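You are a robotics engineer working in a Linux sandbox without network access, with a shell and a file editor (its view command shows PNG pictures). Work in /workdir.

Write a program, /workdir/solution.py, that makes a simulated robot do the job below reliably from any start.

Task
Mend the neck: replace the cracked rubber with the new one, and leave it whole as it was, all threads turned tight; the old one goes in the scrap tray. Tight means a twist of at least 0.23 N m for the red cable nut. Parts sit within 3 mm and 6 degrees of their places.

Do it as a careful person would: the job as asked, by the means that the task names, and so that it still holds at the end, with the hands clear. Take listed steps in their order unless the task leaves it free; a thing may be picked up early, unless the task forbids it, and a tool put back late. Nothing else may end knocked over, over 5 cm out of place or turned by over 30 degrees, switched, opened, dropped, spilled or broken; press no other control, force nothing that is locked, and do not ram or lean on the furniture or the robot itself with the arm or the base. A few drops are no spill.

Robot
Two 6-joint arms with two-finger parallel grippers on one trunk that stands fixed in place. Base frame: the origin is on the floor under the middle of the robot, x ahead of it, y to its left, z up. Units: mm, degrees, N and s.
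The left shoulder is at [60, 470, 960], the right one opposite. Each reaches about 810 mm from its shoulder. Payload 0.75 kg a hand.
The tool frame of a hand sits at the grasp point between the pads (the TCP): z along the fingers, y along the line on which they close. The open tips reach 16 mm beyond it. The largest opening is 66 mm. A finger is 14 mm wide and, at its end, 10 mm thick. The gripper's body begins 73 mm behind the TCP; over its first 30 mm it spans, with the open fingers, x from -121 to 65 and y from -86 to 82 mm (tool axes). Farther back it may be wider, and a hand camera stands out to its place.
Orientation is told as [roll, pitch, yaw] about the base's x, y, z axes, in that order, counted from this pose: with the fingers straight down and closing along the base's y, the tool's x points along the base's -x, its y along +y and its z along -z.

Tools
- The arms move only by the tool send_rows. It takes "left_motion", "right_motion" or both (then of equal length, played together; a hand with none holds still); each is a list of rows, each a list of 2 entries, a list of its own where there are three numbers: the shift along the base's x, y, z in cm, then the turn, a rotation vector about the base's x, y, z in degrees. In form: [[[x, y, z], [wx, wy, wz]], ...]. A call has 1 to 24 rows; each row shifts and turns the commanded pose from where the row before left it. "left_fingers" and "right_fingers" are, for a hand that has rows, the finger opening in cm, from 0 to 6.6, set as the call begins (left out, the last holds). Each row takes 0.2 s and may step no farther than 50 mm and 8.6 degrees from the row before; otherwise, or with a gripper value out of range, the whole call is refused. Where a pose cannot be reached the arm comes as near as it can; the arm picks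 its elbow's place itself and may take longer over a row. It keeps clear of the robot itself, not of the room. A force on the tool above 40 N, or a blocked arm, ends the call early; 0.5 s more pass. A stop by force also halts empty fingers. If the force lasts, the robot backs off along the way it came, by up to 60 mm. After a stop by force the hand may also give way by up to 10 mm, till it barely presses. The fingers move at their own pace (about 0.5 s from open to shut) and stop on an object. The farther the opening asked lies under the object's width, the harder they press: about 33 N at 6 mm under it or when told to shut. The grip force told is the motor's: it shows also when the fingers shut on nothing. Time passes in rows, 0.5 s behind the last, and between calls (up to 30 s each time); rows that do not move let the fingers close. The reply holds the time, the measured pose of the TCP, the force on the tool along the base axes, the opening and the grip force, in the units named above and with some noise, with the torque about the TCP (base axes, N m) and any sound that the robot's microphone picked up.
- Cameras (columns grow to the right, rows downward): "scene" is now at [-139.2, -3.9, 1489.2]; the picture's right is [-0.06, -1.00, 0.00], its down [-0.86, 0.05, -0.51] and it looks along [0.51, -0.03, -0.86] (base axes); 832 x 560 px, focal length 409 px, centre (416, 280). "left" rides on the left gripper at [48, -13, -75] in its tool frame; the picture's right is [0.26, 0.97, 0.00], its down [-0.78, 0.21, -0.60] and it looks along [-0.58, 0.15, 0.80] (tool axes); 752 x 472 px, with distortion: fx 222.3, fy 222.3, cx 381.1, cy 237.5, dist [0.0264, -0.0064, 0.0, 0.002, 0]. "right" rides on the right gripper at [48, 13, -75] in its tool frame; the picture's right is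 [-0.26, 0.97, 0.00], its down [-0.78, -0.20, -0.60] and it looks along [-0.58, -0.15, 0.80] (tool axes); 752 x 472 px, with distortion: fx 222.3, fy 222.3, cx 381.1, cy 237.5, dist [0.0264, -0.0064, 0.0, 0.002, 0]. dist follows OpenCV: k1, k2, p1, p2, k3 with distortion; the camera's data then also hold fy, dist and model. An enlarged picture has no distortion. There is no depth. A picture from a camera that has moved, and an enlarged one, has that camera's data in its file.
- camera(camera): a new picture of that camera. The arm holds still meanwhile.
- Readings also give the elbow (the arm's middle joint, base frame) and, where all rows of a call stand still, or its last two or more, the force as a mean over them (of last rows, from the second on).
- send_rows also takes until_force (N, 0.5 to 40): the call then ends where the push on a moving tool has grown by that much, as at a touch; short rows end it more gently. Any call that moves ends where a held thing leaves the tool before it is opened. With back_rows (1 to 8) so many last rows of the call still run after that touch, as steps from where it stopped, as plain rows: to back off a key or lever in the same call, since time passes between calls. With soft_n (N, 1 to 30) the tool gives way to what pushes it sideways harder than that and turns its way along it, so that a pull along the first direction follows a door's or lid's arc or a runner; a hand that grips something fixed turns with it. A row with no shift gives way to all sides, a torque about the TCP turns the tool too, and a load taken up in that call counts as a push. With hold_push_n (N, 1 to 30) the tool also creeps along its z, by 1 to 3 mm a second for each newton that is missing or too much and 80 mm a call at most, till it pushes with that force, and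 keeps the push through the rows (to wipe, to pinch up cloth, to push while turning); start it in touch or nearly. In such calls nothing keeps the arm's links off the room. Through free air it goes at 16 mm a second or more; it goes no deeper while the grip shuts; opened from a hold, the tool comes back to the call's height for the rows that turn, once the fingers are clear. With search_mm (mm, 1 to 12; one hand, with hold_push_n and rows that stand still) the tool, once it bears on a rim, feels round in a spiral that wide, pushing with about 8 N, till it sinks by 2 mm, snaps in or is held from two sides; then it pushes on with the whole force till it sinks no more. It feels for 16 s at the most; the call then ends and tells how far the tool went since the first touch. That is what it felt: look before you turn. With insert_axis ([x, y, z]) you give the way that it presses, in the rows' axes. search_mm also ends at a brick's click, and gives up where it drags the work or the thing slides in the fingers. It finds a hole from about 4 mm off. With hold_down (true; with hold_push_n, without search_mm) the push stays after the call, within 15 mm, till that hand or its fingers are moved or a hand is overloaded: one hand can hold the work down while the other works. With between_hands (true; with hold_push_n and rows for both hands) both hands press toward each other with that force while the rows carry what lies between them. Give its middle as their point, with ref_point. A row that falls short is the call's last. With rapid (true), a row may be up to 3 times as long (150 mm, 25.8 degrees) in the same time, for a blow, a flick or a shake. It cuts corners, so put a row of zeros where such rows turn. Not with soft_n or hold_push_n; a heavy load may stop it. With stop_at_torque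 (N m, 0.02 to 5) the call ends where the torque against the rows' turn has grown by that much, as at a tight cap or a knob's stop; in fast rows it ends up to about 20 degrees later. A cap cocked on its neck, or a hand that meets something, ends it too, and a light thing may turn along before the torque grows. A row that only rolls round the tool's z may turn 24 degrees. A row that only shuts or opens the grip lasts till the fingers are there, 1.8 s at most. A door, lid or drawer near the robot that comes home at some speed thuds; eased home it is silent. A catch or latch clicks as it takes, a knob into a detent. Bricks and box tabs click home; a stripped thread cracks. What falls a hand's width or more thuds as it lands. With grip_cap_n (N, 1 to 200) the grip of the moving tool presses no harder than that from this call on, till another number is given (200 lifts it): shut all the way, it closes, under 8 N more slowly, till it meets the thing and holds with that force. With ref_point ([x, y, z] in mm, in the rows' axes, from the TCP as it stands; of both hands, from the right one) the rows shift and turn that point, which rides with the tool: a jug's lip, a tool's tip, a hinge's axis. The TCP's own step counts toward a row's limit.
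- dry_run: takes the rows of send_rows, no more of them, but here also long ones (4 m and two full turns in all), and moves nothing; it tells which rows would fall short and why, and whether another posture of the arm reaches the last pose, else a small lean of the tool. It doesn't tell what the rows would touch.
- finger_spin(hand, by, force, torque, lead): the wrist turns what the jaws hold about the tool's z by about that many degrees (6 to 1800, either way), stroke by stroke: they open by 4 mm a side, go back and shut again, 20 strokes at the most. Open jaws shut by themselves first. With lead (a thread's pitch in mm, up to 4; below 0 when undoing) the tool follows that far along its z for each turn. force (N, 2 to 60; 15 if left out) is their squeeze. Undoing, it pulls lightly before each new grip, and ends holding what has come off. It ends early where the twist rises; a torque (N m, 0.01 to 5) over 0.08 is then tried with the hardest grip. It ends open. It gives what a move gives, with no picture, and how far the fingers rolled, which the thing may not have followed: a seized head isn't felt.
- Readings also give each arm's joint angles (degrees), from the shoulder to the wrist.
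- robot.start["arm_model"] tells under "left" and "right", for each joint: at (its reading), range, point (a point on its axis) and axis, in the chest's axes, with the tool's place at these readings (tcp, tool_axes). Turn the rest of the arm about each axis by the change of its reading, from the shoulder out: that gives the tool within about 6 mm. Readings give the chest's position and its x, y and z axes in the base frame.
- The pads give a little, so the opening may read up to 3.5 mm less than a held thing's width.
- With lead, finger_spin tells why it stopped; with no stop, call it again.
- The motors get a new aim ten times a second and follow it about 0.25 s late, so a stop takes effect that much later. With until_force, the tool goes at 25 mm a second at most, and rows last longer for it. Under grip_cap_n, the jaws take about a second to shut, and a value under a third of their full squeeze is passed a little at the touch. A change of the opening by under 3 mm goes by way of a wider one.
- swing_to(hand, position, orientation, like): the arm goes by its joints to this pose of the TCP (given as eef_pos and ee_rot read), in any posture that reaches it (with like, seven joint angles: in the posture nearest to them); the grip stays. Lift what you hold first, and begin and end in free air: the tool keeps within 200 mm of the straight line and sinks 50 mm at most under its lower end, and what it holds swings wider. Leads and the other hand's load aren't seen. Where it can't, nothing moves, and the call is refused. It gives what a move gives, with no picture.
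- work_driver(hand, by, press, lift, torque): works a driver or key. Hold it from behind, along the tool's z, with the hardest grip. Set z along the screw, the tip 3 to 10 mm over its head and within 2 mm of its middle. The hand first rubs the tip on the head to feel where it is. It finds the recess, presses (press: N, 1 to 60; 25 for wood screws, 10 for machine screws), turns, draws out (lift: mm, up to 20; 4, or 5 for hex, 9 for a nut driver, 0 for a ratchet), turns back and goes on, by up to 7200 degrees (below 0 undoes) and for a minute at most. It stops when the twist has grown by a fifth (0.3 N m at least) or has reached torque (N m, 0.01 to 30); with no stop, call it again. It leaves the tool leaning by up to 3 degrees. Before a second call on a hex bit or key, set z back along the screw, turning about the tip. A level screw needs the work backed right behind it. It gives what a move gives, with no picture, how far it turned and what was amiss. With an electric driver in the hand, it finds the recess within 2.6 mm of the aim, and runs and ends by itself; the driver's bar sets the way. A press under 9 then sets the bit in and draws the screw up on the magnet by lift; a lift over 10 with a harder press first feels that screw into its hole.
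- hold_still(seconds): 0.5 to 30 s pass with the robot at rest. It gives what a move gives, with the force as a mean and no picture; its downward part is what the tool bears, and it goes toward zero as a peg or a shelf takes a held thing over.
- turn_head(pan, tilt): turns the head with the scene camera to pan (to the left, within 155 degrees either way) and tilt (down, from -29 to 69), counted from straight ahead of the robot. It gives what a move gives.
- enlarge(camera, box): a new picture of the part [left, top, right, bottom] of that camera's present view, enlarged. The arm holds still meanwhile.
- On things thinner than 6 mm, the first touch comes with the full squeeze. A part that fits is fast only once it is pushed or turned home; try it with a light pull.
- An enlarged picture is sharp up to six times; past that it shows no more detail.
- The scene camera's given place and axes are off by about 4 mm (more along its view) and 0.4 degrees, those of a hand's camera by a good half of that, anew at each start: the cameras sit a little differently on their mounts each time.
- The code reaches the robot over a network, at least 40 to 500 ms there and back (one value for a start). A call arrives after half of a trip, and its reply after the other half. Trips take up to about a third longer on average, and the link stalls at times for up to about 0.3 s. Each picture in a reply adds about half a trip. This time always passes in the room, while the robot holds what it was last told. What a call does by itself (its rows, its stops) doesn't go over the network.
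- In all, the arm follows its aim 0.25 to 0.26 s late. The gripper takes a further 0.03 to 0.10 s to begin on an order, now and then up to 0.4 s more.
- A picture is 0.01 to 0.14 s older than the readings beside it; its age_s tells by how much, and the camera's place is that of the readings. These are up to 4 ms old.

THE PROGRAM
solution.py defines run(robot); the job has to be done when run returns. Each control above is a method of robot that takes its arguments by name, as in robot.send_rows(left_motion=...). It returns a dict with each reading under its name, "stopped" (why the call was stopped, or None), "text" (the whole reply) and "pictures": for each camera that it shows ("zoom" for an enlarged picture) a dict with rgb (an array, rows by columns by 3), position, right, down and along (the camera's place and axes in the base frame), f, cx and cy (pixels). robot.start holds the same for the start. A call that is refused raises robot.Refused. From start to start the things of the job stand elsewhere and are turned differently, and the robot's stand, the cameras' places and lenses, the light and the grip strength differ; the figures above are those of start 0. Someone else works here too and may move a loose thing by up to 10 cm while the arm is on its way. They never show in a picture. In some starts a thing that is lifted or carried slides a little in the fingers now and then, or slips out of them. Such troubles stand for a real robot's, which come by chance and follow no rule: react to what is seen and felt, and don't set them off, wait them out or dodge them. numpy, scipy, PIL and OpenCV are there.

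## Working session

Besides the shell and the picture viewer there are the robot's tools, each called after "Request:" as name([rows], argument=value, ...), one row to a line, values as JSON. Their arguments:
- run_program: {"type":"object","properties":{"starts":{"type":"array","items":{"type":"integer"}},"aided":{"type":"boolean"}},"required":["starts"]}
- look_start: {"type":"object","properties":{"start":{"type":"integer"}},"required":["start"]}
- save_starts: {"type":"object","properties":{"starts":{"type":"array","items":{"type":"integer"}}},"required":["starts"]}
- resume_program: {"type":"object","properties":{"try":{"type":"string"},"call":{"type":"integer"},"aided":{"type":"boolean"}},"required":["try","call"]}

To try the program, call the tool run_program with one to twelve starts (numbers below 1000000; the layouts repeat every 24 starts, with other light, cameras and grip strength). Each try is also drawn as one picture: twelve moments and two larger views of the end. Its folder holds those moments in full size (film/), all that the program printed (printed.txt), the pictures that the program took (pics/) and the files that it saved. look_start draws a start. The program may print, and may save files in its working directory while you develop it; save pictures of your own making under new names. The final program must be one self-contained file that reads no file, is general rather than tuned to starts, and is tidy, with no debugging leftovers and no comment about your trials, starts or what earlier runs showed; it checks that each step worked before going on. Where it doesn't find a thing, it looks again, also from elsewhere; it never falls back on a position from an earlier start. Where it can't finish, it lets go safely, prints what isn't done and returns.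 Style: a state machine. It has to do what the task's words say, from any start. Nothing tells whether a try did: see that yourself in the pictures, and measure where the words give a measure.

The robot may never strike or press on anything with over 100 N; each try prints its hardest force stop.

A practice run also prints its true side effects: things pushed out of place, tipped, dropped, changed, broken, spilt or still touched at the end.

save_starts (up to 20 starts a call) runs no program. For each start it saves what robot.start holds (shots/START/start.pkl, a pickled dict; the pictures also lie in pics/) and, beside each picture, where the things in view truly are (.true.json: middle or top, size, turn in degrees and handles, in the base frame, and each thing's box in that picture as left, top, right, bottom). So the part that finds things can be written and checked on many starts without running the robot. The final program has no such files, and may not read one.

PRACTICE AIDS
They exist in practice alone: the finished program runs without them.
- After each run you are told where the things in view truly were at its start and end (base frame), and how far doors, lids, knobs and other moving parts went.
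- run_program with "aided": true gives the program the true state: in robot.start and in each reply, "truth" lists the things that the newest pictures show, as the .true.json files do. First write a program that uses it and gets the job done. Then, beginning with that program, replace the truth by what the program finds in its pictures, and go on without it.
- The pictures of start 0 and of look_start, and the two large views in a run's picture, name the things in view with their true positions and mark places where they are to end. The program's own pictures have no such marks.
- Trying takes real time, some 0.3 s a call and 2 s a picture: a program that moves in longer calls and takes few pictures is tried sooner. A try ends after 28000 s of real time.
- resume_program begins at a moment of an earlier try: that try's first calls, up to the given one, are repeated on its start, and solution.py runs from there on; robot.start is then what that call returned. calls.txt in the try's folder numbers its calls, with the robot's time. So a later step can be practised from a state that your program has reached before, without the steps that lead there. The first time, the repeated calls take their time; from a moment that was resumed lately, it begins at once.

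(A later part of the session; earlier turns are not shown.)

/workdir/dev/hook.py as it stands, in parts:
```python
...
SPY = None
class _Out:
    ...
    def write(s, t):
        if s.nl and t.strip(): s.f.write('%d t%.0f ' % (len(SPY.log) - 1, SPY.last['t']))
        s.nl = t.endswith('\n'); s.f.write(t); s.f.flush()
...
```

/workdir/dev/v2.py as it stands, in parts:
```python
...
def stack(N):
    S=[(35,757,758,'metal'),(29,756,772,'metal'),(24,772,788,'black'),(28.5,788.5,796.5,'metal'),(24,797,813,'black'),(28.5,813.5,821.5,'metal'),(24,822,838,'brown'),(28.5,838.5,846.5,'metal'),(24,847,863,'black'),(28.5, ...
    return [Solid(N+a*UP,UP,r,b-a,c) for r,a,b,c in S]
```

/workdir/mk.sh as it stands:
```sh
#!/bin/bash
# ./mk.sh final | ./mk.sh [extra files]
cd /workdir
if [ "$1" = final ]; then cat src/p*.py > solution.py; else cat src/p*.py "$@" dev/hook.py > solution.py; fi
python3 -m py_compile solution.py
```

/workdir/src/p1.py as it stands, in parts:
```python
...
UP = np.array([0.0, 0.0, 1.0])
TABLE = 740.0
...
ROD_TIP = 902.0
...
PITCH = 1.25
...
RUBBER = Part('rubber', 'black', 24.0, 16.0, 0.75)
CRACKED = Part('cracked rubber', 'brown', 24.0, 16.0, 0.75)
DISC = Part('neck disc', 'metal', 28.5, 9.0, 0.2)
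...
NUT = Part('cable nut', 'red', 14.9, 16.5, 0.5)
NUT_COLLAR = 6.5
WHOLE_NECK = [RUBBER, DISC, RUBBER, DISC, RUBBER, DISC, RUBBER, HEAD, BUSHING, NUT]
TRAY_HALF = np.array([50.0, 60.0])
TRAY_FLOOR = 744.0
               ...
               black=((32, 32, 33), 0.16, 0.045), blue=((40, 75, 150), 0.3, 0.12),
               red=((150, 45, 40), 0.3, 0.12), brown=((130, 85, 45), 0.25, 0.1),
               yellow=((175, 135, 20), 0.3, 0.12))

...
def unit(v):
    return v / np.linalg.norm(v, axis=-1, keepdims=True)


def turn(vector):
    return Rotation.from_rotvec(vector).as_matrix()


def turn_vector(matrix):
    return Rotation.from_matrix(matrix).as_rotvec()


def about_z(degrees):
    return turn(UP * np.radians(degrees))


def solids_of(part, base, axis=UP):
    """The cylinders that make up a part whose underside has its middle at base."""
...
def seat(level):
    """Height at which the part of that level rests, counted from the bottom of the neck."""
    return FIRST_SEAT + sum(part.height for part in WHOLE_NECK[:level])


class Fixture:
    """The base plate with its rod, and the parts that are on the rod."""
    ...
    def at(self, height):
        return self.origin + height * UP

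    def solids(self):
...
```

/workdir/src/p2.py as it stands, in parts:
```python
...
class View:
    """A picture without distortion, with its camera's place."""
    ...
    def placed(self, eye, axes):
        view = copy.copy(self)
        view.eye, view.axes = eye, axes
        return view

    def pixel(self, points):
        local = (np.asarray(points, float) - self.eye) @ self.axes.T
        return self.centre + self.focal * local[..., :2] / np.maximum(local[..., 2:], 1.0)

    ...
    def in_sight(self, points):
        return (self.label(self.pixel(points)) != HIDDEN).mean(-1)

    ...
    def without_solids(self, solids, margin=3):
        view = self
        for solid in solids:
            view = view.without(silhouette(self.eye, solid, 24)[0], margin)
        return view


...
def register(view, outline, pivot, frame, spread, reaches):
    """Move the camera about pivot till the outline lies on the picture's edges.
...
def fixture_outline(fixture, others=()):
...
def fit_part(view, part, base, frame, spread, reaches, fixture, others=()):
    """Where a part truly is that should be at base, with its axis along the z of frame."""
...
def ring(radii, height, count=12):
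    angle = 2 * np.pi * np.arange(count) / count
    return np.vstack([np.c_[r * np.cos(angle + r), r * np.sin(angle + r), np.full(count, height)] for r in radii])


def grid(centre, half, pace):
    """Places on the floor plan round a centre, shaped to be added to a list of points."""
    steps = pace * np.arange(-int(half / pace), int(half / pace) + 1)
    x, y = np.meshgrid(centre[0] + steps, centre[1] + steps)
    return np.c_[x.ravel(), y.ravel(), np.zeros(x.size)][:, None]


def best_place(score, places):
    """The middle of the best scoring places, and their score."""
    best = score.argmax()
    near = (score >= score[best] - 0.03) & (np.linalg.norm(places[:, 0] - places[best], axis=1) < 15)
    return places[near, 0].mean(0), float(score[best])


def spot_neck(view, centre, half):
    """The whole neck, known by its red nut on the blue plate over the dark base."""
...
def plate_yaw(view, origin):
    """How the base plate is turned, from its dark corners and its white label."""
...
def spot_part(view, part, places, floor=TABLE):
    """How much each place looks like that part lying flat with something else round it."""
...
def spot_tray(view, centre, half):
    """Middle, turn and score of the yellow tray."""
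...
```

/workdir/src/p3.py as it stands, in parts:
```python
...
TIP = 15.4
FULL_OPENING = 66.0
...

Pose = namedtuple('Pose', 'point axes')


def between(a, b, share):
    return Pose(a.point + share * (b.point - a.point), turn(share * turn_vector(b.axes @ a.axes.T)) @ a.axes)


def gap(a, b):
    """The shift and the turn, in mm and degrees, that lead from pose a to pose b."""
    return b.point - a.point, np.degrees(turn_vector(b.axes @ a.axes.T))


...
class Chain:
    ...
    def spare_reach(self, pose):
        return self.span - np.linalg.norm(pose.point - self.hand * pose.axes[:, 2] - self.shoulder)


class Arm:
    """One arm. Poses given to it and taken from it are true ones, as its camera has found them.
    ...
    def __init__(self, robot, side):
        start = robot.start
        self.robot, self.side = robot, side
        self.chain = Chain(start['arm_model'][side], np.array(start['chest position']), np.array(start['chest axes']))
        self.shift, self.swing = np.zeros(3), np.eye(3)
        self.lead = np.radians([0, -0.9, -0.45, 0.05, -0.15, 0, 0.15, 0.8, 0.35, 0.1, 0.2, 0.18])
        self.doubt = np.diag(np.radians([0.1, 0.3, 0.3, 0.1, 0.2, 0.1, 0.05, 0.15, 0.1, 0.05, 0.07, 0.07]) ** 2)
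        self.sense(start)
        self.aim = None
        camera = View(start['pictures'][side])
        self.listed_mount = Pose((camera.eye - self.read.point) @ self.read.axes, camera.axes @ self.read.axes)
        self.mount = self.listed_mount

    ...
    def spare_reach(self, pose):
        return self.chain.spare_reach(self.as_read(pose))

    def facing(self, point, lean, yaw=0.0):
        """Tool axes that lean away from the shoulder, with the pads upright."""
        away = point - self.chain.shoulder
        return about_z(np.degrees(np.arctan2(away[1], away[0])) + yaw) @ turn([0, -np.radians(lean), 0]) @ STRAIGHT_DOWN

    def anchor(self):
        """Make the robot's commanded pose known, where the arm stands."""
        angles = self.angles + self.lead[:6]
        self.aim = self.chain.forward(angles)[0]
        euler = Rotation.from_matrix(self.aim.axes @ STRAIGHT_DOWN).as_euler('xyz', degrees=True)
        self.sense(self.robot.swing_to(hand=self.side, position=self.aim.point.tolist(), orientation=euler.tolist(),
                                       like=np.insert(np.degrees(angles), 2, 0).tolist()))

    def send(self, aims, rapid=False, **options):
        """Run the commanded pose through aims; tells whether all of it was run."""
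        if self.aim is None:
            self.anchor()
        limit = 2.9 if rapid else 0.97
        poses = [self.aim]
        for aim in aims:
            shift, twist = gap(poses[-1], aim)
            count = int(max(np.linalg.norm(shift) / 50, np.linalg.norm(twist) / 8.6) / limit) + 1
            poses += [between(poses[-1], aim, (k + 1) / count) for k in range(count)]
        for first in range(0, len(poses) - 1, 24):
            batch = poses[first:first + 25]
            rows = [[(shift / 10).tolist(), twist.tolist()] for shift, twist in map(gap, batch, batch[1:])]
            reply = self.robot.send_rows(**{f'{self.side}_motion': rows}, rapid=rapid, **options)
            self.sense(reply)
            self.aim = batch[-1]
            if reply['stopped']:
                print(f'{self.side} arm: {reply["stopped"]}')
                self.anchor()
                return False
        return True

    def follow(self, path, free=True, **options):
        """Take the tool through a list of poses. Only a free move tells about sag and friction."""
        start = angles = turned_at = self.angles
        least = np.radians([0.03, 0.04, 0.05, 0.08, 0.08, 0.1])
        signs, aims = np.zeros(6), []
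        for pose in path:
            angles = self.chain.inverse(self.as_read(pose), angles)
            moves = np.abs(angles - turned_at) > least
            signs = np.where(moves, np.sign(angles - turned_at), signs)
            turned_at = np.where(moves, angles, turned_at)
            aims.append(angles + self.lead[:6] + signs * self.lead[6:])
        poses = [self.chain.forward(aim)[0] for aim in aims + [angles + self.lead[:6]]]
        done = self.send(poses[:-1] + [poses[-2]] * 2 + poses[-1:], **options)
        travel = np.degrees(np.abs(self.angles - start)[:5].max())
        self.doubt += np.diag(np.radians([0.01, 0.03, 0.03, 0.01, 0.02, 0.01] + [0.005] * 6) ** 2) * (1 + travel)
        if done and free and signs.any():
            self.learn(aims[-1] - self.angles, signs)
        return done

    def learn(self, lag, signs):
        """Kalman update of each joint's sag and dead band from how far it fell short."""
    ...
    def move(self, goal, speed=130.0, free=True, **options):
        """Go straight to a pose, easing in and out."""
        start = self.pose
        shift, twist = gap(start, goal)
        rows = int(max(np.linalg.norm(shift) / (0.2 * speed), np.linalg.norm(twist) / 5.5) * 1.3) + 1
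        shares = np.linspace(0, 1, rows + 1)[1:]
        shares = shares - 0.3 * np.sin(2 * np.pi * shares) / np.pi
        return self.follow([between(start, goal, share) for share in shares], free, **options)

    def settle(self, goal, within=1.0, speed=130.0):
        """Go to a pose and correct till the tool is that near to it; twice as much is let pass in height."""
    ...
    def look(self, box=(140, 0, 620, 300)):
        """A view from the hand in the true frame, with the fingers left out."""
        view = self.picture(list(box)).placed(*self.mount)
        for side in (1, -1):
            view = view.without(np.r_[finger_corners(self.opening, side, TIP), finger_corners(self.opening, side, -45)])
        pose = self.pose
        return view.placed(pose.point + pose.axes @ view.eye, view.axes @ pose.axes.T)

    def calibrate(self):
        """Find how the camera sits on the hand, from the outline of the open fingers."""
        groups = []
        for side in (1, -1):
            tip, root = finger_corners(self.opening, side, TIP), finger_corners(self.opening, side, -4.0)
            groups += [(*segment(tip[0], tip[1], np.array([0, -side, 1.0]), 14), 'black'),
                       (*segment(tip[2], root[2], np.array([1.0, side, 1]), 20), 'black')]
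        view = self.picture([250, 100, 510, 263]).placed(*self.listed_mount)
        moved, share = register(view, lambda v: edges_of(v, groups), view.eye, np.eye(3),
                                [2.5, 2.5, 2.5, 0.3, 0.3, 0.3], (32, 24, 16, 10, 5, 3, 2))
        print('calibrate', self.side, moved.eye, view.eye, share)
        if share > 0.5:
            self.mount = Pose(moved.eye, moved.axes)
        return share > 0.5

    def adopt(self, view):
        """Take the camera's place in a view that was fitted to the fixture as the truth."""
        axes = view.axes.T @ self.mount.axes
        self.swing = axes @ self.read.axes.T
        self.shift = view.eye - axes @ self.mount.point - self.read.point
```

View /workdir/m.png

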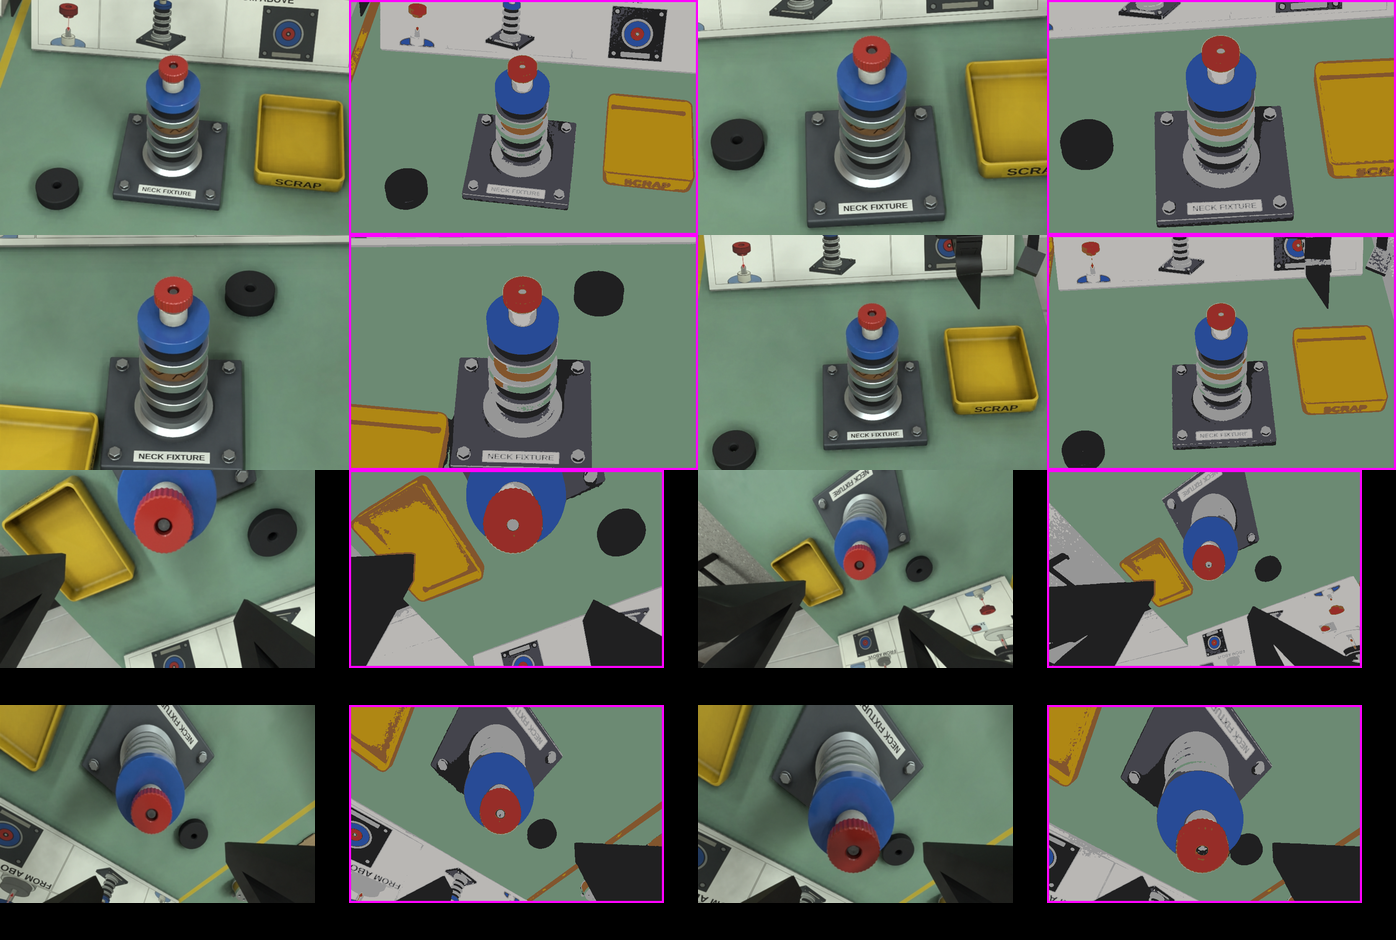

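```bash
cd /workdir && sed -i "s/brown=((130, 85, 45), 0.25, 0.1)/brown=((100, 76, 46), 0.25, 0.1)/; s/yellow=((175, 135, 20), 0.3, 0.12)/yellow=((158, 135, 40), 0.3, 0.12)/" src/p1.py && python3 - <<'E'
s=open('src/p3.py').read()
s=s.replace('''Pose = namedtuple('Pose', 'point axes')
''','''Pose = namedtuple('Pose', 'point axes')


class Setback(Exception):
    """A step did not work out."""
''')
s=s.replace('"""Run the commanded pose through aims; tells whether all of it was run."""','"""Run the commanded pose through aims."""')
s=s.replace('''                print(f'{self.side} arm: {reply["stopped"]}')
                self.anchor()
                return False
        return True
''','''                self.aim = None
                raise Setback(reply['stopped'])
''')
s=s.replace("done = self.send(","self.send(").replace("if done and free and signs.any():","if free and signs.any():").replace("            self.learn(aims[-1] - self.angles, signs)\n        return done\n","            self.learn(aims[-1] - self.angles, signs)\n")
s=s.replace("        return self.follow([between","        self.follow([between")
s=s.replace("        start = angles = turned_at = self.angles\n","        if self.aim is None:\n            self.anchor()\n        start = angles = turned_at = self.angles\n")
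s=s.replace('''        """Run the commanded pose through aims."""
        if self.aim is None:
            self.anchor()
''','''        """Run the commanded pose through aims."""
''')
s=s.replace("        print('calibrate', self.side, moved.eye, view.eye, share)\n","")
open('src/p3.py','w').write(s)
E
cat > src/p4.py <<'E'

# ---------------------------------------------------------------- the job

TRAVEL = 945.0
PARK = np.array([250.0, 400.0, 1080.0])
STAND_FRONT, STAND_TOP = 200.0, 840.0
LEANS = (12, 17, 22, 28, 34, 40, 46)
WIDE = (40, 0, 720, 427)
NUT_TRAVEL = 7.0
TIGHT = 0.31

Grip = namedtuple('Grip', 'arm lean yaw')


def box_points(x, y, heights):
    return np.array([[a, b, c] for a in np.linspace(*x, 6) for b in np.linspace(*y, 6) for c in heights])


HAND = np.vstack([box_points((0, 8), (-36, 36), [TIP]), box_points((-10, 20), (-60, 60), [-40]),
                  box_points((-40, 40), (-86, 86), [-73, -110]), box_points((-121, 65), (-35, 35), [-73, -135]),
                  box_points((-45, 45), (-45, 45), [-160, -200, -240])])


def flat_distance(a, b):
    return np.linalg.norm((a - b)[..., :2], axis=-1)


def box_distance(points, middle, axes, half):
    outside = np.abs((points - middle) @ axes)[..., :2] - half
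    return np.linalg.norm(np.maximum(outside, 0), axis=-1) + np.minimum(outside.max(-1), 0)


def at_height(pose, height):
    return Pose(np.r_[pose.point[:2], height], pose.axes)


def raised(pose, by):
    return Pose(pose.point + by * UP, pose.axes)


def grip_pose(grip, part, base):
    """The hand's pose that has the part in the middle of the pads, the tips just above its underside."""
    lean = np.radians(grip.lean)
    tips = (1.5 if part is DISC else 2.5) + 5 * np.sin(lean)
    level = (tips + part.height + (NUT_COLLAR if part is NUT else 0)) / 2
    on_pad = np.array([2.0 if part is NUT else 3.6, 0, TIP - (level - tips) / np.cos(lean)])
    axes = grip.arm.facing(base, grip.lean, grip.yaw)
    return Pose(base + level * UP - axes @ on_pad, axes)


def opening_for(part):
    return min(2 * part.radius + 14, FULL_OPENING)


class Item:
    """One single part: where it belongs, and where it was last seen if it is off the rod."""

    def __init__(self, part, level):
        self.part, self.level, self.base = part, level, None


class Job:
    def __init__(self, robot):
        self.robot = robot
        self.arms = [Arm(robot, 'left'), Arm(robot, 'right')]
        self.arm = self.main = self.fixture = self.tray = self.overview = self.scene_box = None
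        self.calibrated, self.items, self.spoiled = [], [], []
        self.scrap = self.item = self.grip = self.hold = None
        self.back_wall = None
        self.nut_height = seat(9)
        self.threaded, self.tight, self.scrapped = True, False, False
        self.setbacks = 0

    # ------------------------------------------------------------ where the hand can go

    def clearance(self, pose):
        """How far the hand stays from the neck, the robot's stand and what stands behind the mat."""
        points = pose.point + HAND @ pose.axes.T
        x, y, z = points.T
        neck = np.maximum(flat_distance(points, self.fixture.origin) - 30, z - ROD_TIP - 10)
        stand = np.maximum(x - STAND_FRONT, z - STAND_TOP)
        wall = np.interp(y, *self.back_wall) + 0.4 * (z - TABLE) - x
        return min(neck.min(), stand.min(), wall.min())

    def room(self, points, but=None):
        """How far points on the table are from the things that are known to lie there."""
        room = [box_distance(points, self.fixture.origin, self.fixture.axes, 60)]
        if self.tray:
            room.append(box_distance(points, *self.tray, TRAY_HALF))
        room += [flat_distance(points, item.base) - item.part.radius
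                 for item in self.items + [self.scrap] if item.base is not None and item is not but]
        return np.min(room, 0)

    def in_reach(self, arm, pose):
        return min(arm.spare_reach(pose), arm.spare_reach(at_height(pose, TRAVEL))) > 12

    def workable(self, grip, part, base):
        pose = grip_pose(grip, part, base)
        return self.in_reach(grip.arm, pose) and self.clearance(pose) > 12

    def nut_style(self):
        """The lean and the half stroke with which the main arm can turn the nut about the rod."""
        top = self.fixture.at(seat(9) + NUT_TRAVEL + 14)
        for lean, half in ((0, 90), (4, 60), (8, 60), (12, 60), (12, 45), (17, 45)):
            ends = [grip_pose(Grip(self.main, lean, yaw), NUT, top) for yaw in (-half, half)]
            above = at_height(grip_pose(Grip(self.main, lean, 0), NUT, top), TRAVEL)
            if min(self.main.spare_reach(pose) for pose in ends + [above]) > 7:
                break
        return lean, half

    def scrap_grip(self, arm):
        """The most upright way in which that arm reaches into the tray, if any."""
        for lean in LEANS[:5]:
            for yaw in (0, -20, 20, -40, 40):
                if self.workable(Grip(arm, lean, yaw), CRACKED, self.tray[0] + TRAY_FLOOR * UP):
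                    return Grip(arm, lean, yaw)
        return None

    def delivers(self, grip, item):
        """Whether an item that is held in that way can go straight to where it belongs."""
        if item is self.scrap:
            way = self.scrap_grip(grip.arm)
            return way is not None and way.lean - grip.lean < 25
        if item.part is NUT:
            return grip.arm is self.main and grip.lean == self.nut_lean
        pose = grip_pose(Grip(grip.arm, grip.lean, 0), item.part, self.fixture.at(seat(item.level)))
        return grip.lean <= 17 and self.in_reach(grip.arm, pose)

    def grips_at(self, item, base, yaws):
        """All ways to pick an item up there, the best first, each with whether it delivers."""
        ways = []
        for arm in self.arms:
            for lean in sorted({*LEANS, self.nut_lean} if item.part is NUT else LEANS):
                straight = self.delivers(Grip(arm, lean, 0), item)
                for yaw in yaws:
                    grip = Grip(arm, lean, yaw)
                    if self.workable(grip, item.part, base):
                        across = grip_pose(grip, item.part, base).axes[:, 1]
                        fingers = base + np.outer([-1, 1], across) * (opening_for(item.part) / 2 + 5)
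                        cramped = max(14 - self.room(fingers, item).min(), 0)
                        cost = lean + 0.12 * abs(yaw) + 6 * cramped + 30 * (not straight) + 4 * (arm is not self.arm)
                        ways.append((cost, grip, straight))
        return [way[1:] for way in sorted(ways, key=lambda way: way[0])]

    def free_spot(self, item, grip):
        """A clear place on the mat that this grip reaches, and from which the item can be delivered."""
        part = item.part
        places = grid(self.fixture.origin, 300, 10) + TABLE * UP
        need = part.radius + 22
        clear = self.overview.share(places + ring(np.linspace(8, need - 8, 4), 0, 16), 'mat') > 0.97
        places = places[clear & (self.overview.in_sight(places + ring([need], 0)) == 1), 0]
        for spoiled in self.spoiled:
            places = places[flat_distance(places, spoiled) > 50]
        room = self.room(places, item)
        places, room = places[room > need], room[room > need]
        reach = flat_distance(places, grip.arm.chain.shoulder)
        cost = np.abs(flat_distance(places, self.fixture.origin) - 150) + 0.3 * np.maximum(reach - 520, 0)
        for place in places[np.argsort(cost + 0.3 * room)]:
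            if self.workable(grip, part, place) and any(way[1] for way in self.grips_at(item, place, [0])):
                return place
        return None

    # ------------------------------------------------------------ moving about

    def rise(self, arm):
        if arm.pose.point[2] < TRAVEL - 10:
            arm.move(at_height(arm.pose, TRAVEL), 90, free=False)

    def park(self, arm):
        point = PARK * [1, np.sign(arm.chain.shoulder[1]), 1]
        if np.linalg.norm(arm.pose.point - point) > 30:
            self.rise(arm)
            arm.move(Pose(point, arm.facing(point, 0)), 200)

    def travel(self, arm, pose):
        """Bring that arm's hand above a pose, over the top of the neck, with the other arm parked."""
        if self.arm not in (None, arm):
            self.park(self.arm)
        self.arm = arm
        self.rise(arm)
        arm.anchor()
        arm.move(at_height(pose, max(pose.point[2], TRAVEL)), 160)

    def holding(self):
        return self.hold is not None and abs(self.arm.opening - (2 * self.item.part.radius - 1.5)) < 4.5

    def held_pose(self):
        """The held part's base and frame: z along its axis, y along the fingers' closing."""
        pose = self.arm.pose
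        axis = pose.axes @ self.hold.axes
        forward = unit(np.cross(pose.axes[:, 1], axis))
        return Pose(pose.point + pose.axes @ self.hold.point, np.c_[forward, np.cross(axis, forward), axis])

    def held_solids(self):
        held = self.held_pose()
        return solids_of(self.item.part, held.point, held.axes[:, 2])

    def note_hold(self, base, axis=UP):
        pose = self.arm.pose
        self.hold = Pose((base - pose.point) @ pose.axes, axis @ pose.axes)

    def carrying_to(self, base, axes):
        """The hand's pose, near to axes, in which the held part stands upright at base."""
        tilt = np.cross(axes @ self.hold.axes, UP)
        axes = turn(tilt) @ axes
        return Pose(base - axes @ self.hold.point, axes)

    def pick(self, base):
        """Come down round the item from just above it, and grip it."""
        arm, part = self.arm, self.item.part
        pose = grip_pose(self.grip, part, base)
        arm.settle(raised(pose, part.height + 3), 1.5, 90)
        arm.move(pose, 40)
        miss = gap(arm.pose, pose)[0]
        if miss[2] < -6:
            raise Setback(f'the fingers met something beside the {part.name}')
        if np.linalg.norm(miss) > 1.7:
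            arm.move(pose, 40)
        arm.fingers(0)
        self.note_hold(base)
        self.hold.point[1] = 0
        if not self.holding():
            raise Setback(f'the fingers did not get the {part.name}')

    def lift(self):
        self.arm.move(at_height(self.arm.pose, TRAVEL), 70, free=False)
        if not self.holding():
            raise Setback(f'the {self.item.part.name} slipped out')

    def lower(self, pose, speed=40):
        """Set the held part down with a light push; tells how far short it came."""
        self.arm.move(raised(pose, -2.0), speed, free=False)
        return self.arm.pose.point[2] - pose.point[2]

    def release(self, spare=14):
        self.arm.fingers(min(2 * self.item.part.radius + spare, FULL_OPENING))
        self.hold = None

    # ------------------------------------------------------------ looking

    def scene_picture(self):
        return View(self.robot.enlarge(camera='scene', box=self.scene_box)['pictures']['zoom'])

    def new_overview(self):
        for arm in self.arms:
            self.park(arm)
        self.overview = self.scene_picture().placed(self.overview.eye, self.overview.axes)
        self.look_for_tray(self.overview, self.fixture.origin, 400)
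        return self.overview

    def look_for_tray(self, view, centre, half):
        middle, yaw, score = spot_tray(view, centre, half)
        note('tray', middle, yaw, score)
        if score > 0.6:
            self.tray = Pose(middle, about_z(yaw))
        return score > 0.6

    def look_for(self, view, item, centre, half):
        """Seek a loose item round a place, leaving out what is known to be something else."""
        part = item.part
        view = view.without_solids(self.fixture.solids())
        places = grid(centre, half, 3)
        for other in self.items:
            if other is not item and other.base is not None and other.part is part:
                places = places[flat_distance(places[:, 0], other.base) > 30]
        for lookalike in self.lookalikes if part.colour in ('metal', 'white') else ():
            places = places[flat_distance(places[:, 0], lookalike) > 40]
        if not len(places):
            return False
        place, score = best_place(spot_part(view, part, places), places)
        note('spot', part.name, place, score)
        if score > 0.65:
            item.base = place + TABLE * UP
        return score > 0.65

    def sight_neck(self, arm, first=False):
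        """Find the hand's true pose from a picture of the fixture."""
        view, pivot = arm.look(), arm.pose.point
        spread, reaches = [3, 3, 3, 1, 1, 1], (12, 8, 5, 3, 2)
        if first:
            place, score = spot_neck(view, self.fixture.origin, 50)
            if score > 0.5:
                view = view.placed(view.eye + self.fixture.origin - place, view.axes)
            pivot, spread, reaches = self.fixture.at(seat(9)), [6, 6, 8, 3, 3, 3], (30, 24, 18, 12, 8, 5, 3, 2)
        masked = view.without_solids(self.held_solids(), 14) if self.hold else view
        moved, share = register(masked, fixture_outline(self.fixture), pivot, np.eye(3), spread, reaches)
        if share < 0.55:
            raise Setback('the neck does not look as it should')
        old = arm.shift
        arm.adopt(moved)
        note('neck', share, 'shift', arm.shift, 'change', arm.shift - old, 'swing', np.degrees(turn_vector(arm.swing)), 'lead', np.degrees(arm.lead).round(2).tolist())
        return view.placed(moved.eye, moved.axes)

    def top_part_offset(self, view):
        """How far the uppermost part on the rod is from its place, or None if it is not seen there."""
        level = len(self.fixture.parts) - 1
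        part, below = self.fixture.parts[level], copy.copy(self.fixture)
        below.parts = self.fixture.parts[:level]
        place = self.fixture.at(self.nut_height if part is NUT else seat(level))
        base, axis, share = fit_part(view, part, place, np.eye(3), [1, 1, 5, 2, 2, 0.1], (12, 8, 5, 3, 2), below)
        top = place + ring(np.linspace(7.5, part.radius - 2.5, 3), part.height + base[2] - place[2])
        note('top', part.name, base - place, axis * 57, share, view.share(top, part.colour))
        return base - place if share > 0.5 and view.share(top, part.colour) > 0.6 else None

    def sight_held(self, view):
        """Measure how the part lies in the fingers."""
        held = self.held_pose()
        base, axis, share = fit_part(view, self.item.part, held.point, held.axes, [3, 0.7, 3, 1.5, 5, 0.1],
                                     (24, 16, 10, 6, 3, 2), self.fixture)
        note('held', self.item.part.name, (base - held.point) @ held.axes, axis @ held.axes * 57, share)
        if share > 0.45:
            self.note_hold(base, axis)
        return share > 0.45

    # ------------------------------------------------------------ the nut

    def nut_grip(self, yaw):
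        return Grip(self.main, self.nut_lean, yaw)

    def nut_pose(self, yaw, by=0.0):
        return grip_pose(self.nut_grip(yaw), NUT, self.fixture.at(self.nut_height + by))

    def swing_round_nut(self, start, end, by=0.0, **options):
        rows = int(abs(end - start) / (16 if self.nut_lean else 23)) + 1
        self.arm.follow([self.nut_pose(yaw, by) for yaw in np.linspace(start, end, rows + 1)[1:]], rapid=True, **options)

    def regrip_nut(self, start, end):
        self.arm.fingers(opening_for(NUT))
        self.swing_round_nut(start, end)
        self.arm.fingers(0, 30)
        if abs(self.arm.opening - 2 * NUT.radius + 1.5) > 4:
            raise Setback('the fingers did not get the nut')

    def turn_nut(self, start, end, press=0.0):
        """Turn the gripped nut from one yaw of the hand to another, following the thread."""
        self.nut_height = float(np.clip(self.nut_height + PITCH * (end - start) / 360, seat(9) - 0.5, seat(9) + NUT_TRAVEL))
        self.swing_round_nut(start, end, -press, free=False)
        note('turn', end, self.nut_height, self.arm.pose.point - self.nut_pose(end).point, self.arm.torque[2])

    def nut_comes_off(self, yaw):
        """Pull lightly; the hand stays up if the nut follows, and comes back if it does not."""
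        pose = self.nut_pose(yaw)
        self.arm.move(raised(self.arm.pose, 12), 40, free=False)
        note('pull', self.arm.pose.point - pose.point)
        if self.arm.pose.point[2] > pose.point[2] + 8:
            return True
        self.arm.move(pose, 40, free=False)
        return False

    def reach_for_nut(self):
        """Bring the open fingers round the nut on the rod."""
        self.item, self.grip, self.hold = self.items[-1], self.nut_grip(0), None
        self.travel(self.main, self.nut_pose(0))
        self.arm.fingers(opening_for(NUT))
        offset = self.top_part_offset(self.sight_neck(self.arm))
        if offset is None:
            raise Setback('the nut is not on the rod')
        self.nut_height += offset[2]
        self.arm.settle(self.nut_pose(0, NUT.height + 3), 1.5, 60)
        self.arm.settle(self.nut_pose(0), 1.2, 40)

    def nut_holds_twist(self):
        """Turn on by tiny steps and read the twist, which only rises that fast at the thread's end."""
        twists = []
        for _ in range(6):
            aim = self.arm.aim
            self.arm.send([Pose(aim.point, about_z(-0.6) @ aim.axes)] * 2)
            twists.append(self.arm.torque[2])
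            if len(twists) > 1 and np.mean(twists[-2:]) > TIGHT:
                break
        note('twists', twists)
        return np.mean(twists[-2:]) > TIGHT

    # ------------------------------------------------------------ the states

    def survey(self):
        for arm in self.arms:
            self.park(arm)
        for pan, tilt in ((0, 50), (25, 50), (-25, 50), (0, 35)):
            self.robot.turn_head(pan=pan, tilt=tilt)
            whole = View(self.robot.camera(camera='scene')['pictures']['scene'])
            place, score = spot_neck(whole, [480, 0], 400)
            if score > 0.6:
                break
        else:
            raise Setback('the neck is not in sight')
        corners = whole.pixel(place + box_points((-230, 280), (-330, 330), [TABLE]))
        size = whole.labels.shape[::-1]
        self.scene_box = np.r_[np.clip(corners.min(0), 0, size), np.clip(corners.max(0), 0, size)].astype(int).tolist()
        view = self.scene_picture()
        place = spot_neck(view, place, 30)[0]
        yaw = plate_yaw(view, place)
        for freedom in (3, 0.3):
            fixture = Fixture(place, yaw, WHOLE_NECK)
            moved, share = register(view, fixture_outline(fixture), fixture.at(830), np.eye(3),
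                                    [8, 8, 8, 0.3, 0.3, freedom], (10, 6, 3, 2))
            yaw -= np.degrees(turn_vector(moved.axes.T @ view.axes)[2])
        toward = unit((moved.eye - place) * [1, 1, 0])
        wall = np.array([RUBBER.radius * about_z(a) @ toward + z * UP for z in (2, 4, 6) for a in range(-50, 51, 10)])
        brown = {level: moved.share(fixture.at(seat(level)) + wall, 'brown')
                 for level, part in enumerate(WHOLE_NECK) if part is RUBBER}
        level = max(brown, key=brown.get)
        note('survey', place, yaw, share, brown)
        if share < 0.5 or brown[level] < 0.3:
            raise Setback('the cracked rubber cannot be made out')
        fixture.parts[level] = CRACKED
        self.fixture, self.overview = fixture, moved
        self.items = [Item(part, k) for k, part in enumerate(WHOLE_NECK)]
        self.scrap, self.new = Item(CRACKED, level), self.items[level]
        self.main = min(self.arms, key=lambda arm: flat_distance(arm.chain.shoulder, place))
        self.map_table()
        return self.calibrate

    def map_table(self):
        """Note the tray, the new rubber, the far edge of the mat and what could pass for a metal part."""
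        view, origin = self.overview, self.fixture.origin
        self.lookalikes = []
        self.look_for_tray(view, origin, 400)
        self.look_for(view, self.new, origin, 300)
        places = grid(origin, 400, 10)
        self.lookalikes = places[spot_part(view.without_solids(self.fixture.solids()), DISC, places) > 0.4, 0]
        ys, xs = origin[1] + np.arange(-300, 301, 20), origin[0] + np.arange(60, 400, 4)
        cells = np.stack(np.broadcast_arrays(xs, ys[:, None], TABLE), -1)
        mat = view.share(cells[:, :, None], 'mat') > 0
        ends = np.where(mat, xs, 0).max(1)
        ends = np.array([ends[max(k - 2, 0):k + 3].max() for k in range(len(ends))])
        self.back_wall = ys, np.where(ends > 0, ends, xs[-1])
        note('wall', self.back_wall[1] - int(origin[0]), len(self.lookalikes))

    def calibrate(self):
        """Let each hand find its camera's mounting and its true pose, the main arm last."""
        for arm in sorted(self.arms, key=lambda arm: arm is self.main):
            if arm in self.calibrated:
                continue
            away = (self.fixture.origin - arm.chain.shoulder) * [1, 1, 0]
            back = max(np.linalg.norm(away) - 580, 0) + 15 * (self.setbacks % 3)
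            point = self.fixture.at(980) - back * unit(away)
            arm.fingers(FULL_OPENING)
            self.travel(arm, Pose(point, arm.facing(point, 12)))
            if not arm.calibrate():
                raise Setback('the fingers cannot be made out')
            view = self.sight_neck(arm, first=True)
            if self.new.base is None:
                self.look_for(view, self.new, self.fixture.origin, 250)
            self.calibrated.append(arm)
        self.nut_lean, self.half_stroke = self.nut_style()
        note('nut style', self.nut_lean, self.half_stroke)
        self.item = self.new
        return self.plan if self.new.base is not None else self.search

    def plan(self):
        on_rod = self.fixture.parts
        if self.tray is None:
            self.new_overview()
            raise Setback('the scrap tray is not in sight')
        if CRACKED in on_rod:
            self.item = self.scrap if on_rod[-1] is CRACKED else self.items[len(on_rod) - 1]
            return self.undo_nut if on_rod[-1] is NUT else self.take_off
        if not self.scrapped:
            self.item = self.scrap
            return self.fetch
        if len(on_rod) < len(WHOLE_NECK):
            self.item = self.items[len(on_rod)]
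            return self.fetch
        return self.check if self.tight else self.tighten

    def undo_nut(self):
        self.reach_for_nut()
        half, yaw = self.half_stroke, 0
        for _ in range(int(9 * 180 / half)):
            self.regrip_nut(yaw, -half)
            self.turn_nut(-half, half)
            yaw = half
            if self.nut_height > seat(9) + NUT_TRAVEL - 0.3:
                base, pose = self.fixture.at(self.nut_height), self.arm.pose
                if self.nut_comes_off(yaw):
                    self.hold = Pose((base - pose.point) @ pose.axes, UP @ pose.axes)
                    self.fixture.parts.pop()
                    self.threaded = False
                    self.arm.move(self.nut_pose(0, 30), 60, free=False)
                    return self.carry
        raise Setback('the nut does not come off')

    def take_off(self):
        part, base = self.item.part, self.fixture.at(seat(self.item.level))
        self.grip = Grip(self.main, LEANS[0], 0)
        self.travel(self.main, grip_pose(self.grip, part, base))
        self.arm.fingers(opening_for(part))
        offset = self.top_part_offset(self.sight_neck(self.arm))
        if offset is None:
            raise Setback(f'the {part.name} is not on top of the neck')
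        self.pick(base + offset * [1, 1, 0])
        self.fixture.parts.pop()
        self.lift()
        return self.carry

    def carry(self):
        """Choose where the held item goes next."""
        item = self.item
        due = item is self.scrap or (self.scrapped and item.level == len(self.fixture.parts))
        if not due or not self.delivers(self.grip, item):
            return self.lay_down
        return self.drop_in_tray if item is self.scrap else self.put_on

    def lay_down(self):
        arm, part, grip = self.arm, self.item.part, self.grip._replace(yaw=0)
        spot = self.free_spot(self.item, grip)
        if spot is None:
            raise Setback('there is no free place on the mat')
        self.travel(arm, grip_pose(grip, part, spot))
        view = arm.look()
        self.sight_held(view)
        floor = spot + ring(np.linspace(8, part.radius + 8, 3), 0, 16)
        view = view.without_solids(self.held_solids(), 8)
        note('lay', part.name, spot, view.share(floor, 'mat'), view.in_sight(floor))
        if view.share(floor, 'mat') < 0.9 and view.in_sight(floor) > 0.5:
            self.spoiled.append(spot)
            raise Setback('something lies in that place')
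        pose = self.carrying_to(spot, arm.facing(spot, grip.lean))
        arm.move(raised(pose, 12), 110)
        if self.lower(pose) > 7:
            self.spoiled.append(spot)
            raise Setback(f'the {part.name} met something')
        self.item.base = np.r_[self.held_pose().point[:2], TABLE]
        self.release()
        self.rise(arm)
        return self.plan

    def drop_in_tray(self):
        arm = self.arm
        for _ in range(3):
            grip, was = self.scrap_grip(arm), self.tray[0]
            if grip is None:
                return self.lay_down
            self.travel(arm, grip_pose(grip, CRACKED, was))
            view = arm.look(WIDE).without_solids(self.held_solids() + self.fixture.solids(), 8)
            if not self.look_for_tray(view, was, 200):
                raise Setback('the scrap tray is not where it was')
            if flat_distance(self.tray[0], was) < 15:
                break
        axes = grip_pose(grip, CRACKED, self.tray[0]).axes
        tilt = np.linalg.norm((axes @ self.hold.axes)[:2])
        middle = self.hold.point + CRACKED.height / 2 * self.hold.axes
        height = TRAY_FLOOR + CRACKED.radius * tilt + CRACKED.height / 2 * np.sqrt(1 - tilt ** 2)
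        pose = Pose(self.tray[0] + height * UP - axes @ middle, axes)
        arm.settle(raised(pose, 32), 3, 110)
        if self.lower(raised(pose, 2)) > 9:
            raise Setback('the cracked rubber met the rim of the tray')
        self.release(8)
        self.scrap.base, self.scrapped = None, True
        self.rise(arm)
        return self.plan

    def fetch(self):
        item, part = self.item, self.item.part
        if item.base is None:
            return self.search
        ways = self.grips_at(item, item.base, range(-75, 76, 15))
        if not ways:
            raise Setback(f'the {part.name} is out of reach')
        self.grip = ways[0][0]
        pose, was = grip_pose(self.grip, part, item.base), item.base
        note('fetch', part.name, item.base, self.grip.arm.side, self.grip[1:])
        self.travel(self.grip.arm, pose)
        self.arm.fingers(opening_for(part))
        self.arm.move(raised(pose, 50), 130)
        view = self.arm.look()
        if not self.look_for(view, item, was, 120):
            return self.search
        if flat_distance(item.base, was) > 20:
            return self.fetch
        base, _, share = fit_part(view, part, item.base, np.eye(3), [5, 5, 2, 1, 1, 0.1], (14, 9, 5, 3, 2), self.fixture)
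        note('fit', base, share)
        if share < 0.5:
            raise Setback(f'the {part.name} does not lie as it should')
        self.pick(base)
        self.lift()
        item.base = None
        return self.carry

    def search(self):
        """Look for the item from the head, then from the hands on all sides of the neck."""
        item, origin = self.item, self.fixture.origin
        self.setbacks += 1
        if self.look_for(self.new_overview(), item, origin, 330):
            return self.plan
        for arm in sorted(self.arms, key=lambda arm: arm is not self.main):
            away = unit((origin - arm.chain.shoulder) * [1, 1, 0])
            for side in (0, 130, -130):
                point = origin + side * np.cross(UP, away) + 1000 * UP
                point -= away * max(flat_distance(point, arm.chain.shoulder) - 560, 0)
                self.travel(arm, Pose(point, arm.facing(point, 12)))
                if self.look_for(arm.look(WIDE), item, origin, 330):
                    return self.plan
        item.base = None
        raise Setback(f'the {item.part.name} is nowhere to be seen')

    def put_on(self):
        arm, part, level = self.arm, self.item.part, self.item.level
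        axes = arm.facing(self.fixture.origin, self.grip.lean)
        self.travel(arm, self.carrying_to(self.fixture.at(ROD_TIP + 25), axes))
        if not self.sight_held(self.sight_neck(arm)):
            return self.lay_down
        above = self.carrying_to(self.fixture.at(ROD_TIP + 3), axes)
        if arm.spare_reach(above) < 4:
            return self.lay_down
        arm.settle(above, 0.8, 60)
        if part is NUT:
            return self.start_nut
        if self.lower(self.carrying_to(self.fixture.at(ROD_TIP - 10), axes), 25) > 4:
            raise Setback(f'the {part.name} missed the rod')
        if self.lower(self.carrying_to(self.fixture.at(seat(level)), axes), 50) > 5:
            raise Setback(f'the {part.name} stuck on the rod')
        self.release()
        self.fixture.parts.append(part)
        self.rise(arm)
        offset = self.top_part_offset(self.sight_neck(arm))
        if offset is None or abs(offset[2]) > 3:
            raise Setback(f'the {part.name} does not sit in its place')
        return self.plan

    def start_nut(self):
        """Set the nut on the tip of the rod and give it the first turn before letting go."""
        arm, self.nut_height = self.arm, seat(9) + NUT_TRAVEL
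        pose = self.carrying_to(self.fixture.at(self.nut_height), arm.facing(self.fixture.origin, self.nut_lean))
        short = self.lower(raised(pose, -2), 25)
        note('nut short', short)
        if short > 5.5:
            raise Setback('the nut missed the rod')
        axis = self.fixture.origin
        arm.follow([Pose(axis + about_z(-yaw) @ (pose.point - 4 * UP - axis), about_z(-yaw) @ pose.axes)
                    for yaw in np.linspace(0, self.half_stroke, 14)[1:]], free=False)
        self.release()
        self.fixture.parts.append(NUT)
        self.rise(arm)
        return self.plan

    def tighten(self):
        self.reach_for_nut()
        half, yaw, turned = self.half_stroke, 0, 0
        while turned < 10 * 360:
            self.regrip_nut(yaw, half)
            self.turn_nut(half, -half, 0 if self.threaded else 3)
            yaw, turned = -half, turned + 2 * half
            if not self.threaded and turned >= 500:
                if self.nut_comes_off(yaw):
                    self.arm.move(self.nut_pose(yaw, NUT_TRAVEL), 30, free=False)
                    self.nut_height = seat(9) + NUT_TRAVEL
                    raise Setback('the thread has not taken')
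                self.threaded = True
            if self.arm.torque[2] > 0.13 or self.nut_height < seat(9):
                if self.nut_holds_twist():
                    self.tight = True
                    self.arm.fingers(opening_for(NUT))
                    self.rise(self.arm)
                    return self.plan
        raise Setback('the nut does not get tight')

    def check(self):
        self.nut_height = seat(9)
        self.travel(self.main, self.nut_pose(0))
        offset = self.top_part_offset(self.sight_neck(self.main))
        if offset is None or abs(offset[2]) > 2.5:
            self.tight = False
            raise Setback('the nut does not sit in its place')
        view = self.new_overview()
        places = grid(self.tray[0], 35, 3)
        score = view.share(places + ring((10, 15, 20), TRAY_FLOOR + CRACKED.height), 'brown').max()
        note('scrap', score)
        if score < 0.5:
            self.scrapped = False
            raise Setback('the cracked rubber is not in the tray')
        print('The neck is mended and the cracked rubber lies in the scrap tray.')
        return None


def note(*words):
    print(*[round(w, 2) if isinstance(w, float) else w for w in words])


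def run(robot):
    job = Job(robot)
    state = job.survey
    while state:
        note('==', state.__name__)
        state = state()
E
cat > dev/xm.py <<'E'

_move = Arm.move
def move(self, goal, speed=130.0, free=True, **o):
    d = goal.point - self.pose.point
    _move(self, goal, speed, free, **o)
    s, t = gap(goal, self.pose)
    print('  mv', d.round().astype(int), 'err', s, '%.1f' % np.linalg.norm(t), 'F', np.round(SPY.last[self.side + '_wrist_force']).astype(int), 'op', self.opening)
Arm.move = move
E
./mk.sh dev/xm.py
```

```text
(no output)
```

Request:
run_program(starts=[0], aided=true)

```text
start 0: the program ran to its end; ended at 753 s after 369 calls; force stops 0; side effects: none; picture: runs/012_start0/film.png
truly, at the start (base frame, mm): rubber middle [435.0, 123.0, 780.0], turned -90.0 degrees; neck disc middle [435.0, 123.0, 792.0], turned -90.0 degrees; rubber middle [435.0, 123.0, 805.0], turned -90.0 degrees; neck disc middle [435.0, 123.0, 817.0], turned -90.0 degrees; rubber middle [555.0, 186.0, 748.0], turned 151.0 degrees; neck disc middle [435.0, 123.0, 842.0], turned -90.0 degrees; rubber middle [435.0, 123.0, 855.0], turned -90.0 degrees; blue head plate middle [435.0, 123.0, 869.0], turned -90.0 degrees; cable bushing middle [435.0, 123.0, 882.0], turned -90.0 degrees; red cable nut middle [435.0, 123.0, 897.0], turned -90.0 degrees; cracked rubber middle [435.0, 123.0, 830.0], turned -90.0 degrees; neck scrap top [475.0, -22.0, 744.0], turned -90.0 degrees; load cell middle [469.0, 423.0, 758.0], turned -90.0 degrees; brown mailer right inner wall middle [329.0, 440.0, 741.0], turned to -0.0 degrees (shut 90.0, open 0.0); brown mailer right wall top middle [329.0, 467.0, 741.0], turned to -0.0 degrees (shut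 90.0, open 0.0); scrap tray middle [475.0, -22.0, 752.0], turned -90.0 degrees
truly, at the end (base frame, mm): rubber middle [435.0, 123.0, 780.0], turned -90.0 degrees; neck disc middle [435.0, 123.0, 792.0], turned -90.0 degrees; rubber middle [435.0, 123.0, 804.0], turned -90.0 degrees; neck disc middle [435.0, 123.0, 817.0], turned -90.0 degrees; rubber middle [435.0, 123.0, 829.0], turned 168.0 degrees; neck disc middle [435.0, 123.0, 842.0], turned -92.0 degrees; rubber middle [435.0, 123.0, 854.0], turned -121.0 degrees; blue head plate middle [435.0, 124.0, 868.0], turned -91.0 degrees; cable bushing middle [435.0, 123.0, 881.0], turned -92.0 degrees; red cable nut middle [435.0, 123.0, 897.0], turned 67.0 degrees; cracked rubber middle [476.0, -22.0, 752.0], turned -57.0 degrees; neck scrap top [475.0, -22.0, 744.0], turned -90.0 degrees; brown mailer right inner wall middle [329.0, 440.0, 741.0], turned to -0.0 degrees (shut 90.0, open 0.0); brown mailer right front ear middle [262.0, 504.0, 741.0], turned to -0.0 degrees (shut 90.0, open 0.0); brown mailer right wall top middle [329.0, 467.0, 741.0], turned to -0.0 degrees (shut 90.0, open 0.0); brown mailer right outer wall middle [329.0, 495.0, 741.0], turned to -0.0 degrees (shut 90.0, open 0.0)
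truly, parts that move: brown mailer right inner wall turns from 90 (shut) to 0 (open) degrees: -0 at the start, -0 to -0 on the way, -0 at the end; brown mailer right wall top turns from 90 (shut) to 0 (open) degrees: -0 at the start, -0 to -0 on the way, -0 at the end; brown mailer right front ear turns from 90 (shut) to 0 (open) degrees: -0 at the start, -0 to -0 on the way, -0 at the end; brown mailer right outer wall turns from 90 (shut) to 0 (open) degrees: -0 at the start, -0 to -0 on the way, -0 at the end; brown mailer right lid wing turns from 90 (shut) to 0 (open) degrees: 0 at the start, 0 to 0 on the way, 0 at the end; brown mailer right back ear turns from 90 (shut) to 0 (open) degrees: 0 at the start, 0 to 0 on the way, 0 at the end
369 t752 scrap 1.0
369 t752 The neck is mended and the cracked rubber lies in the scrap tray.
```

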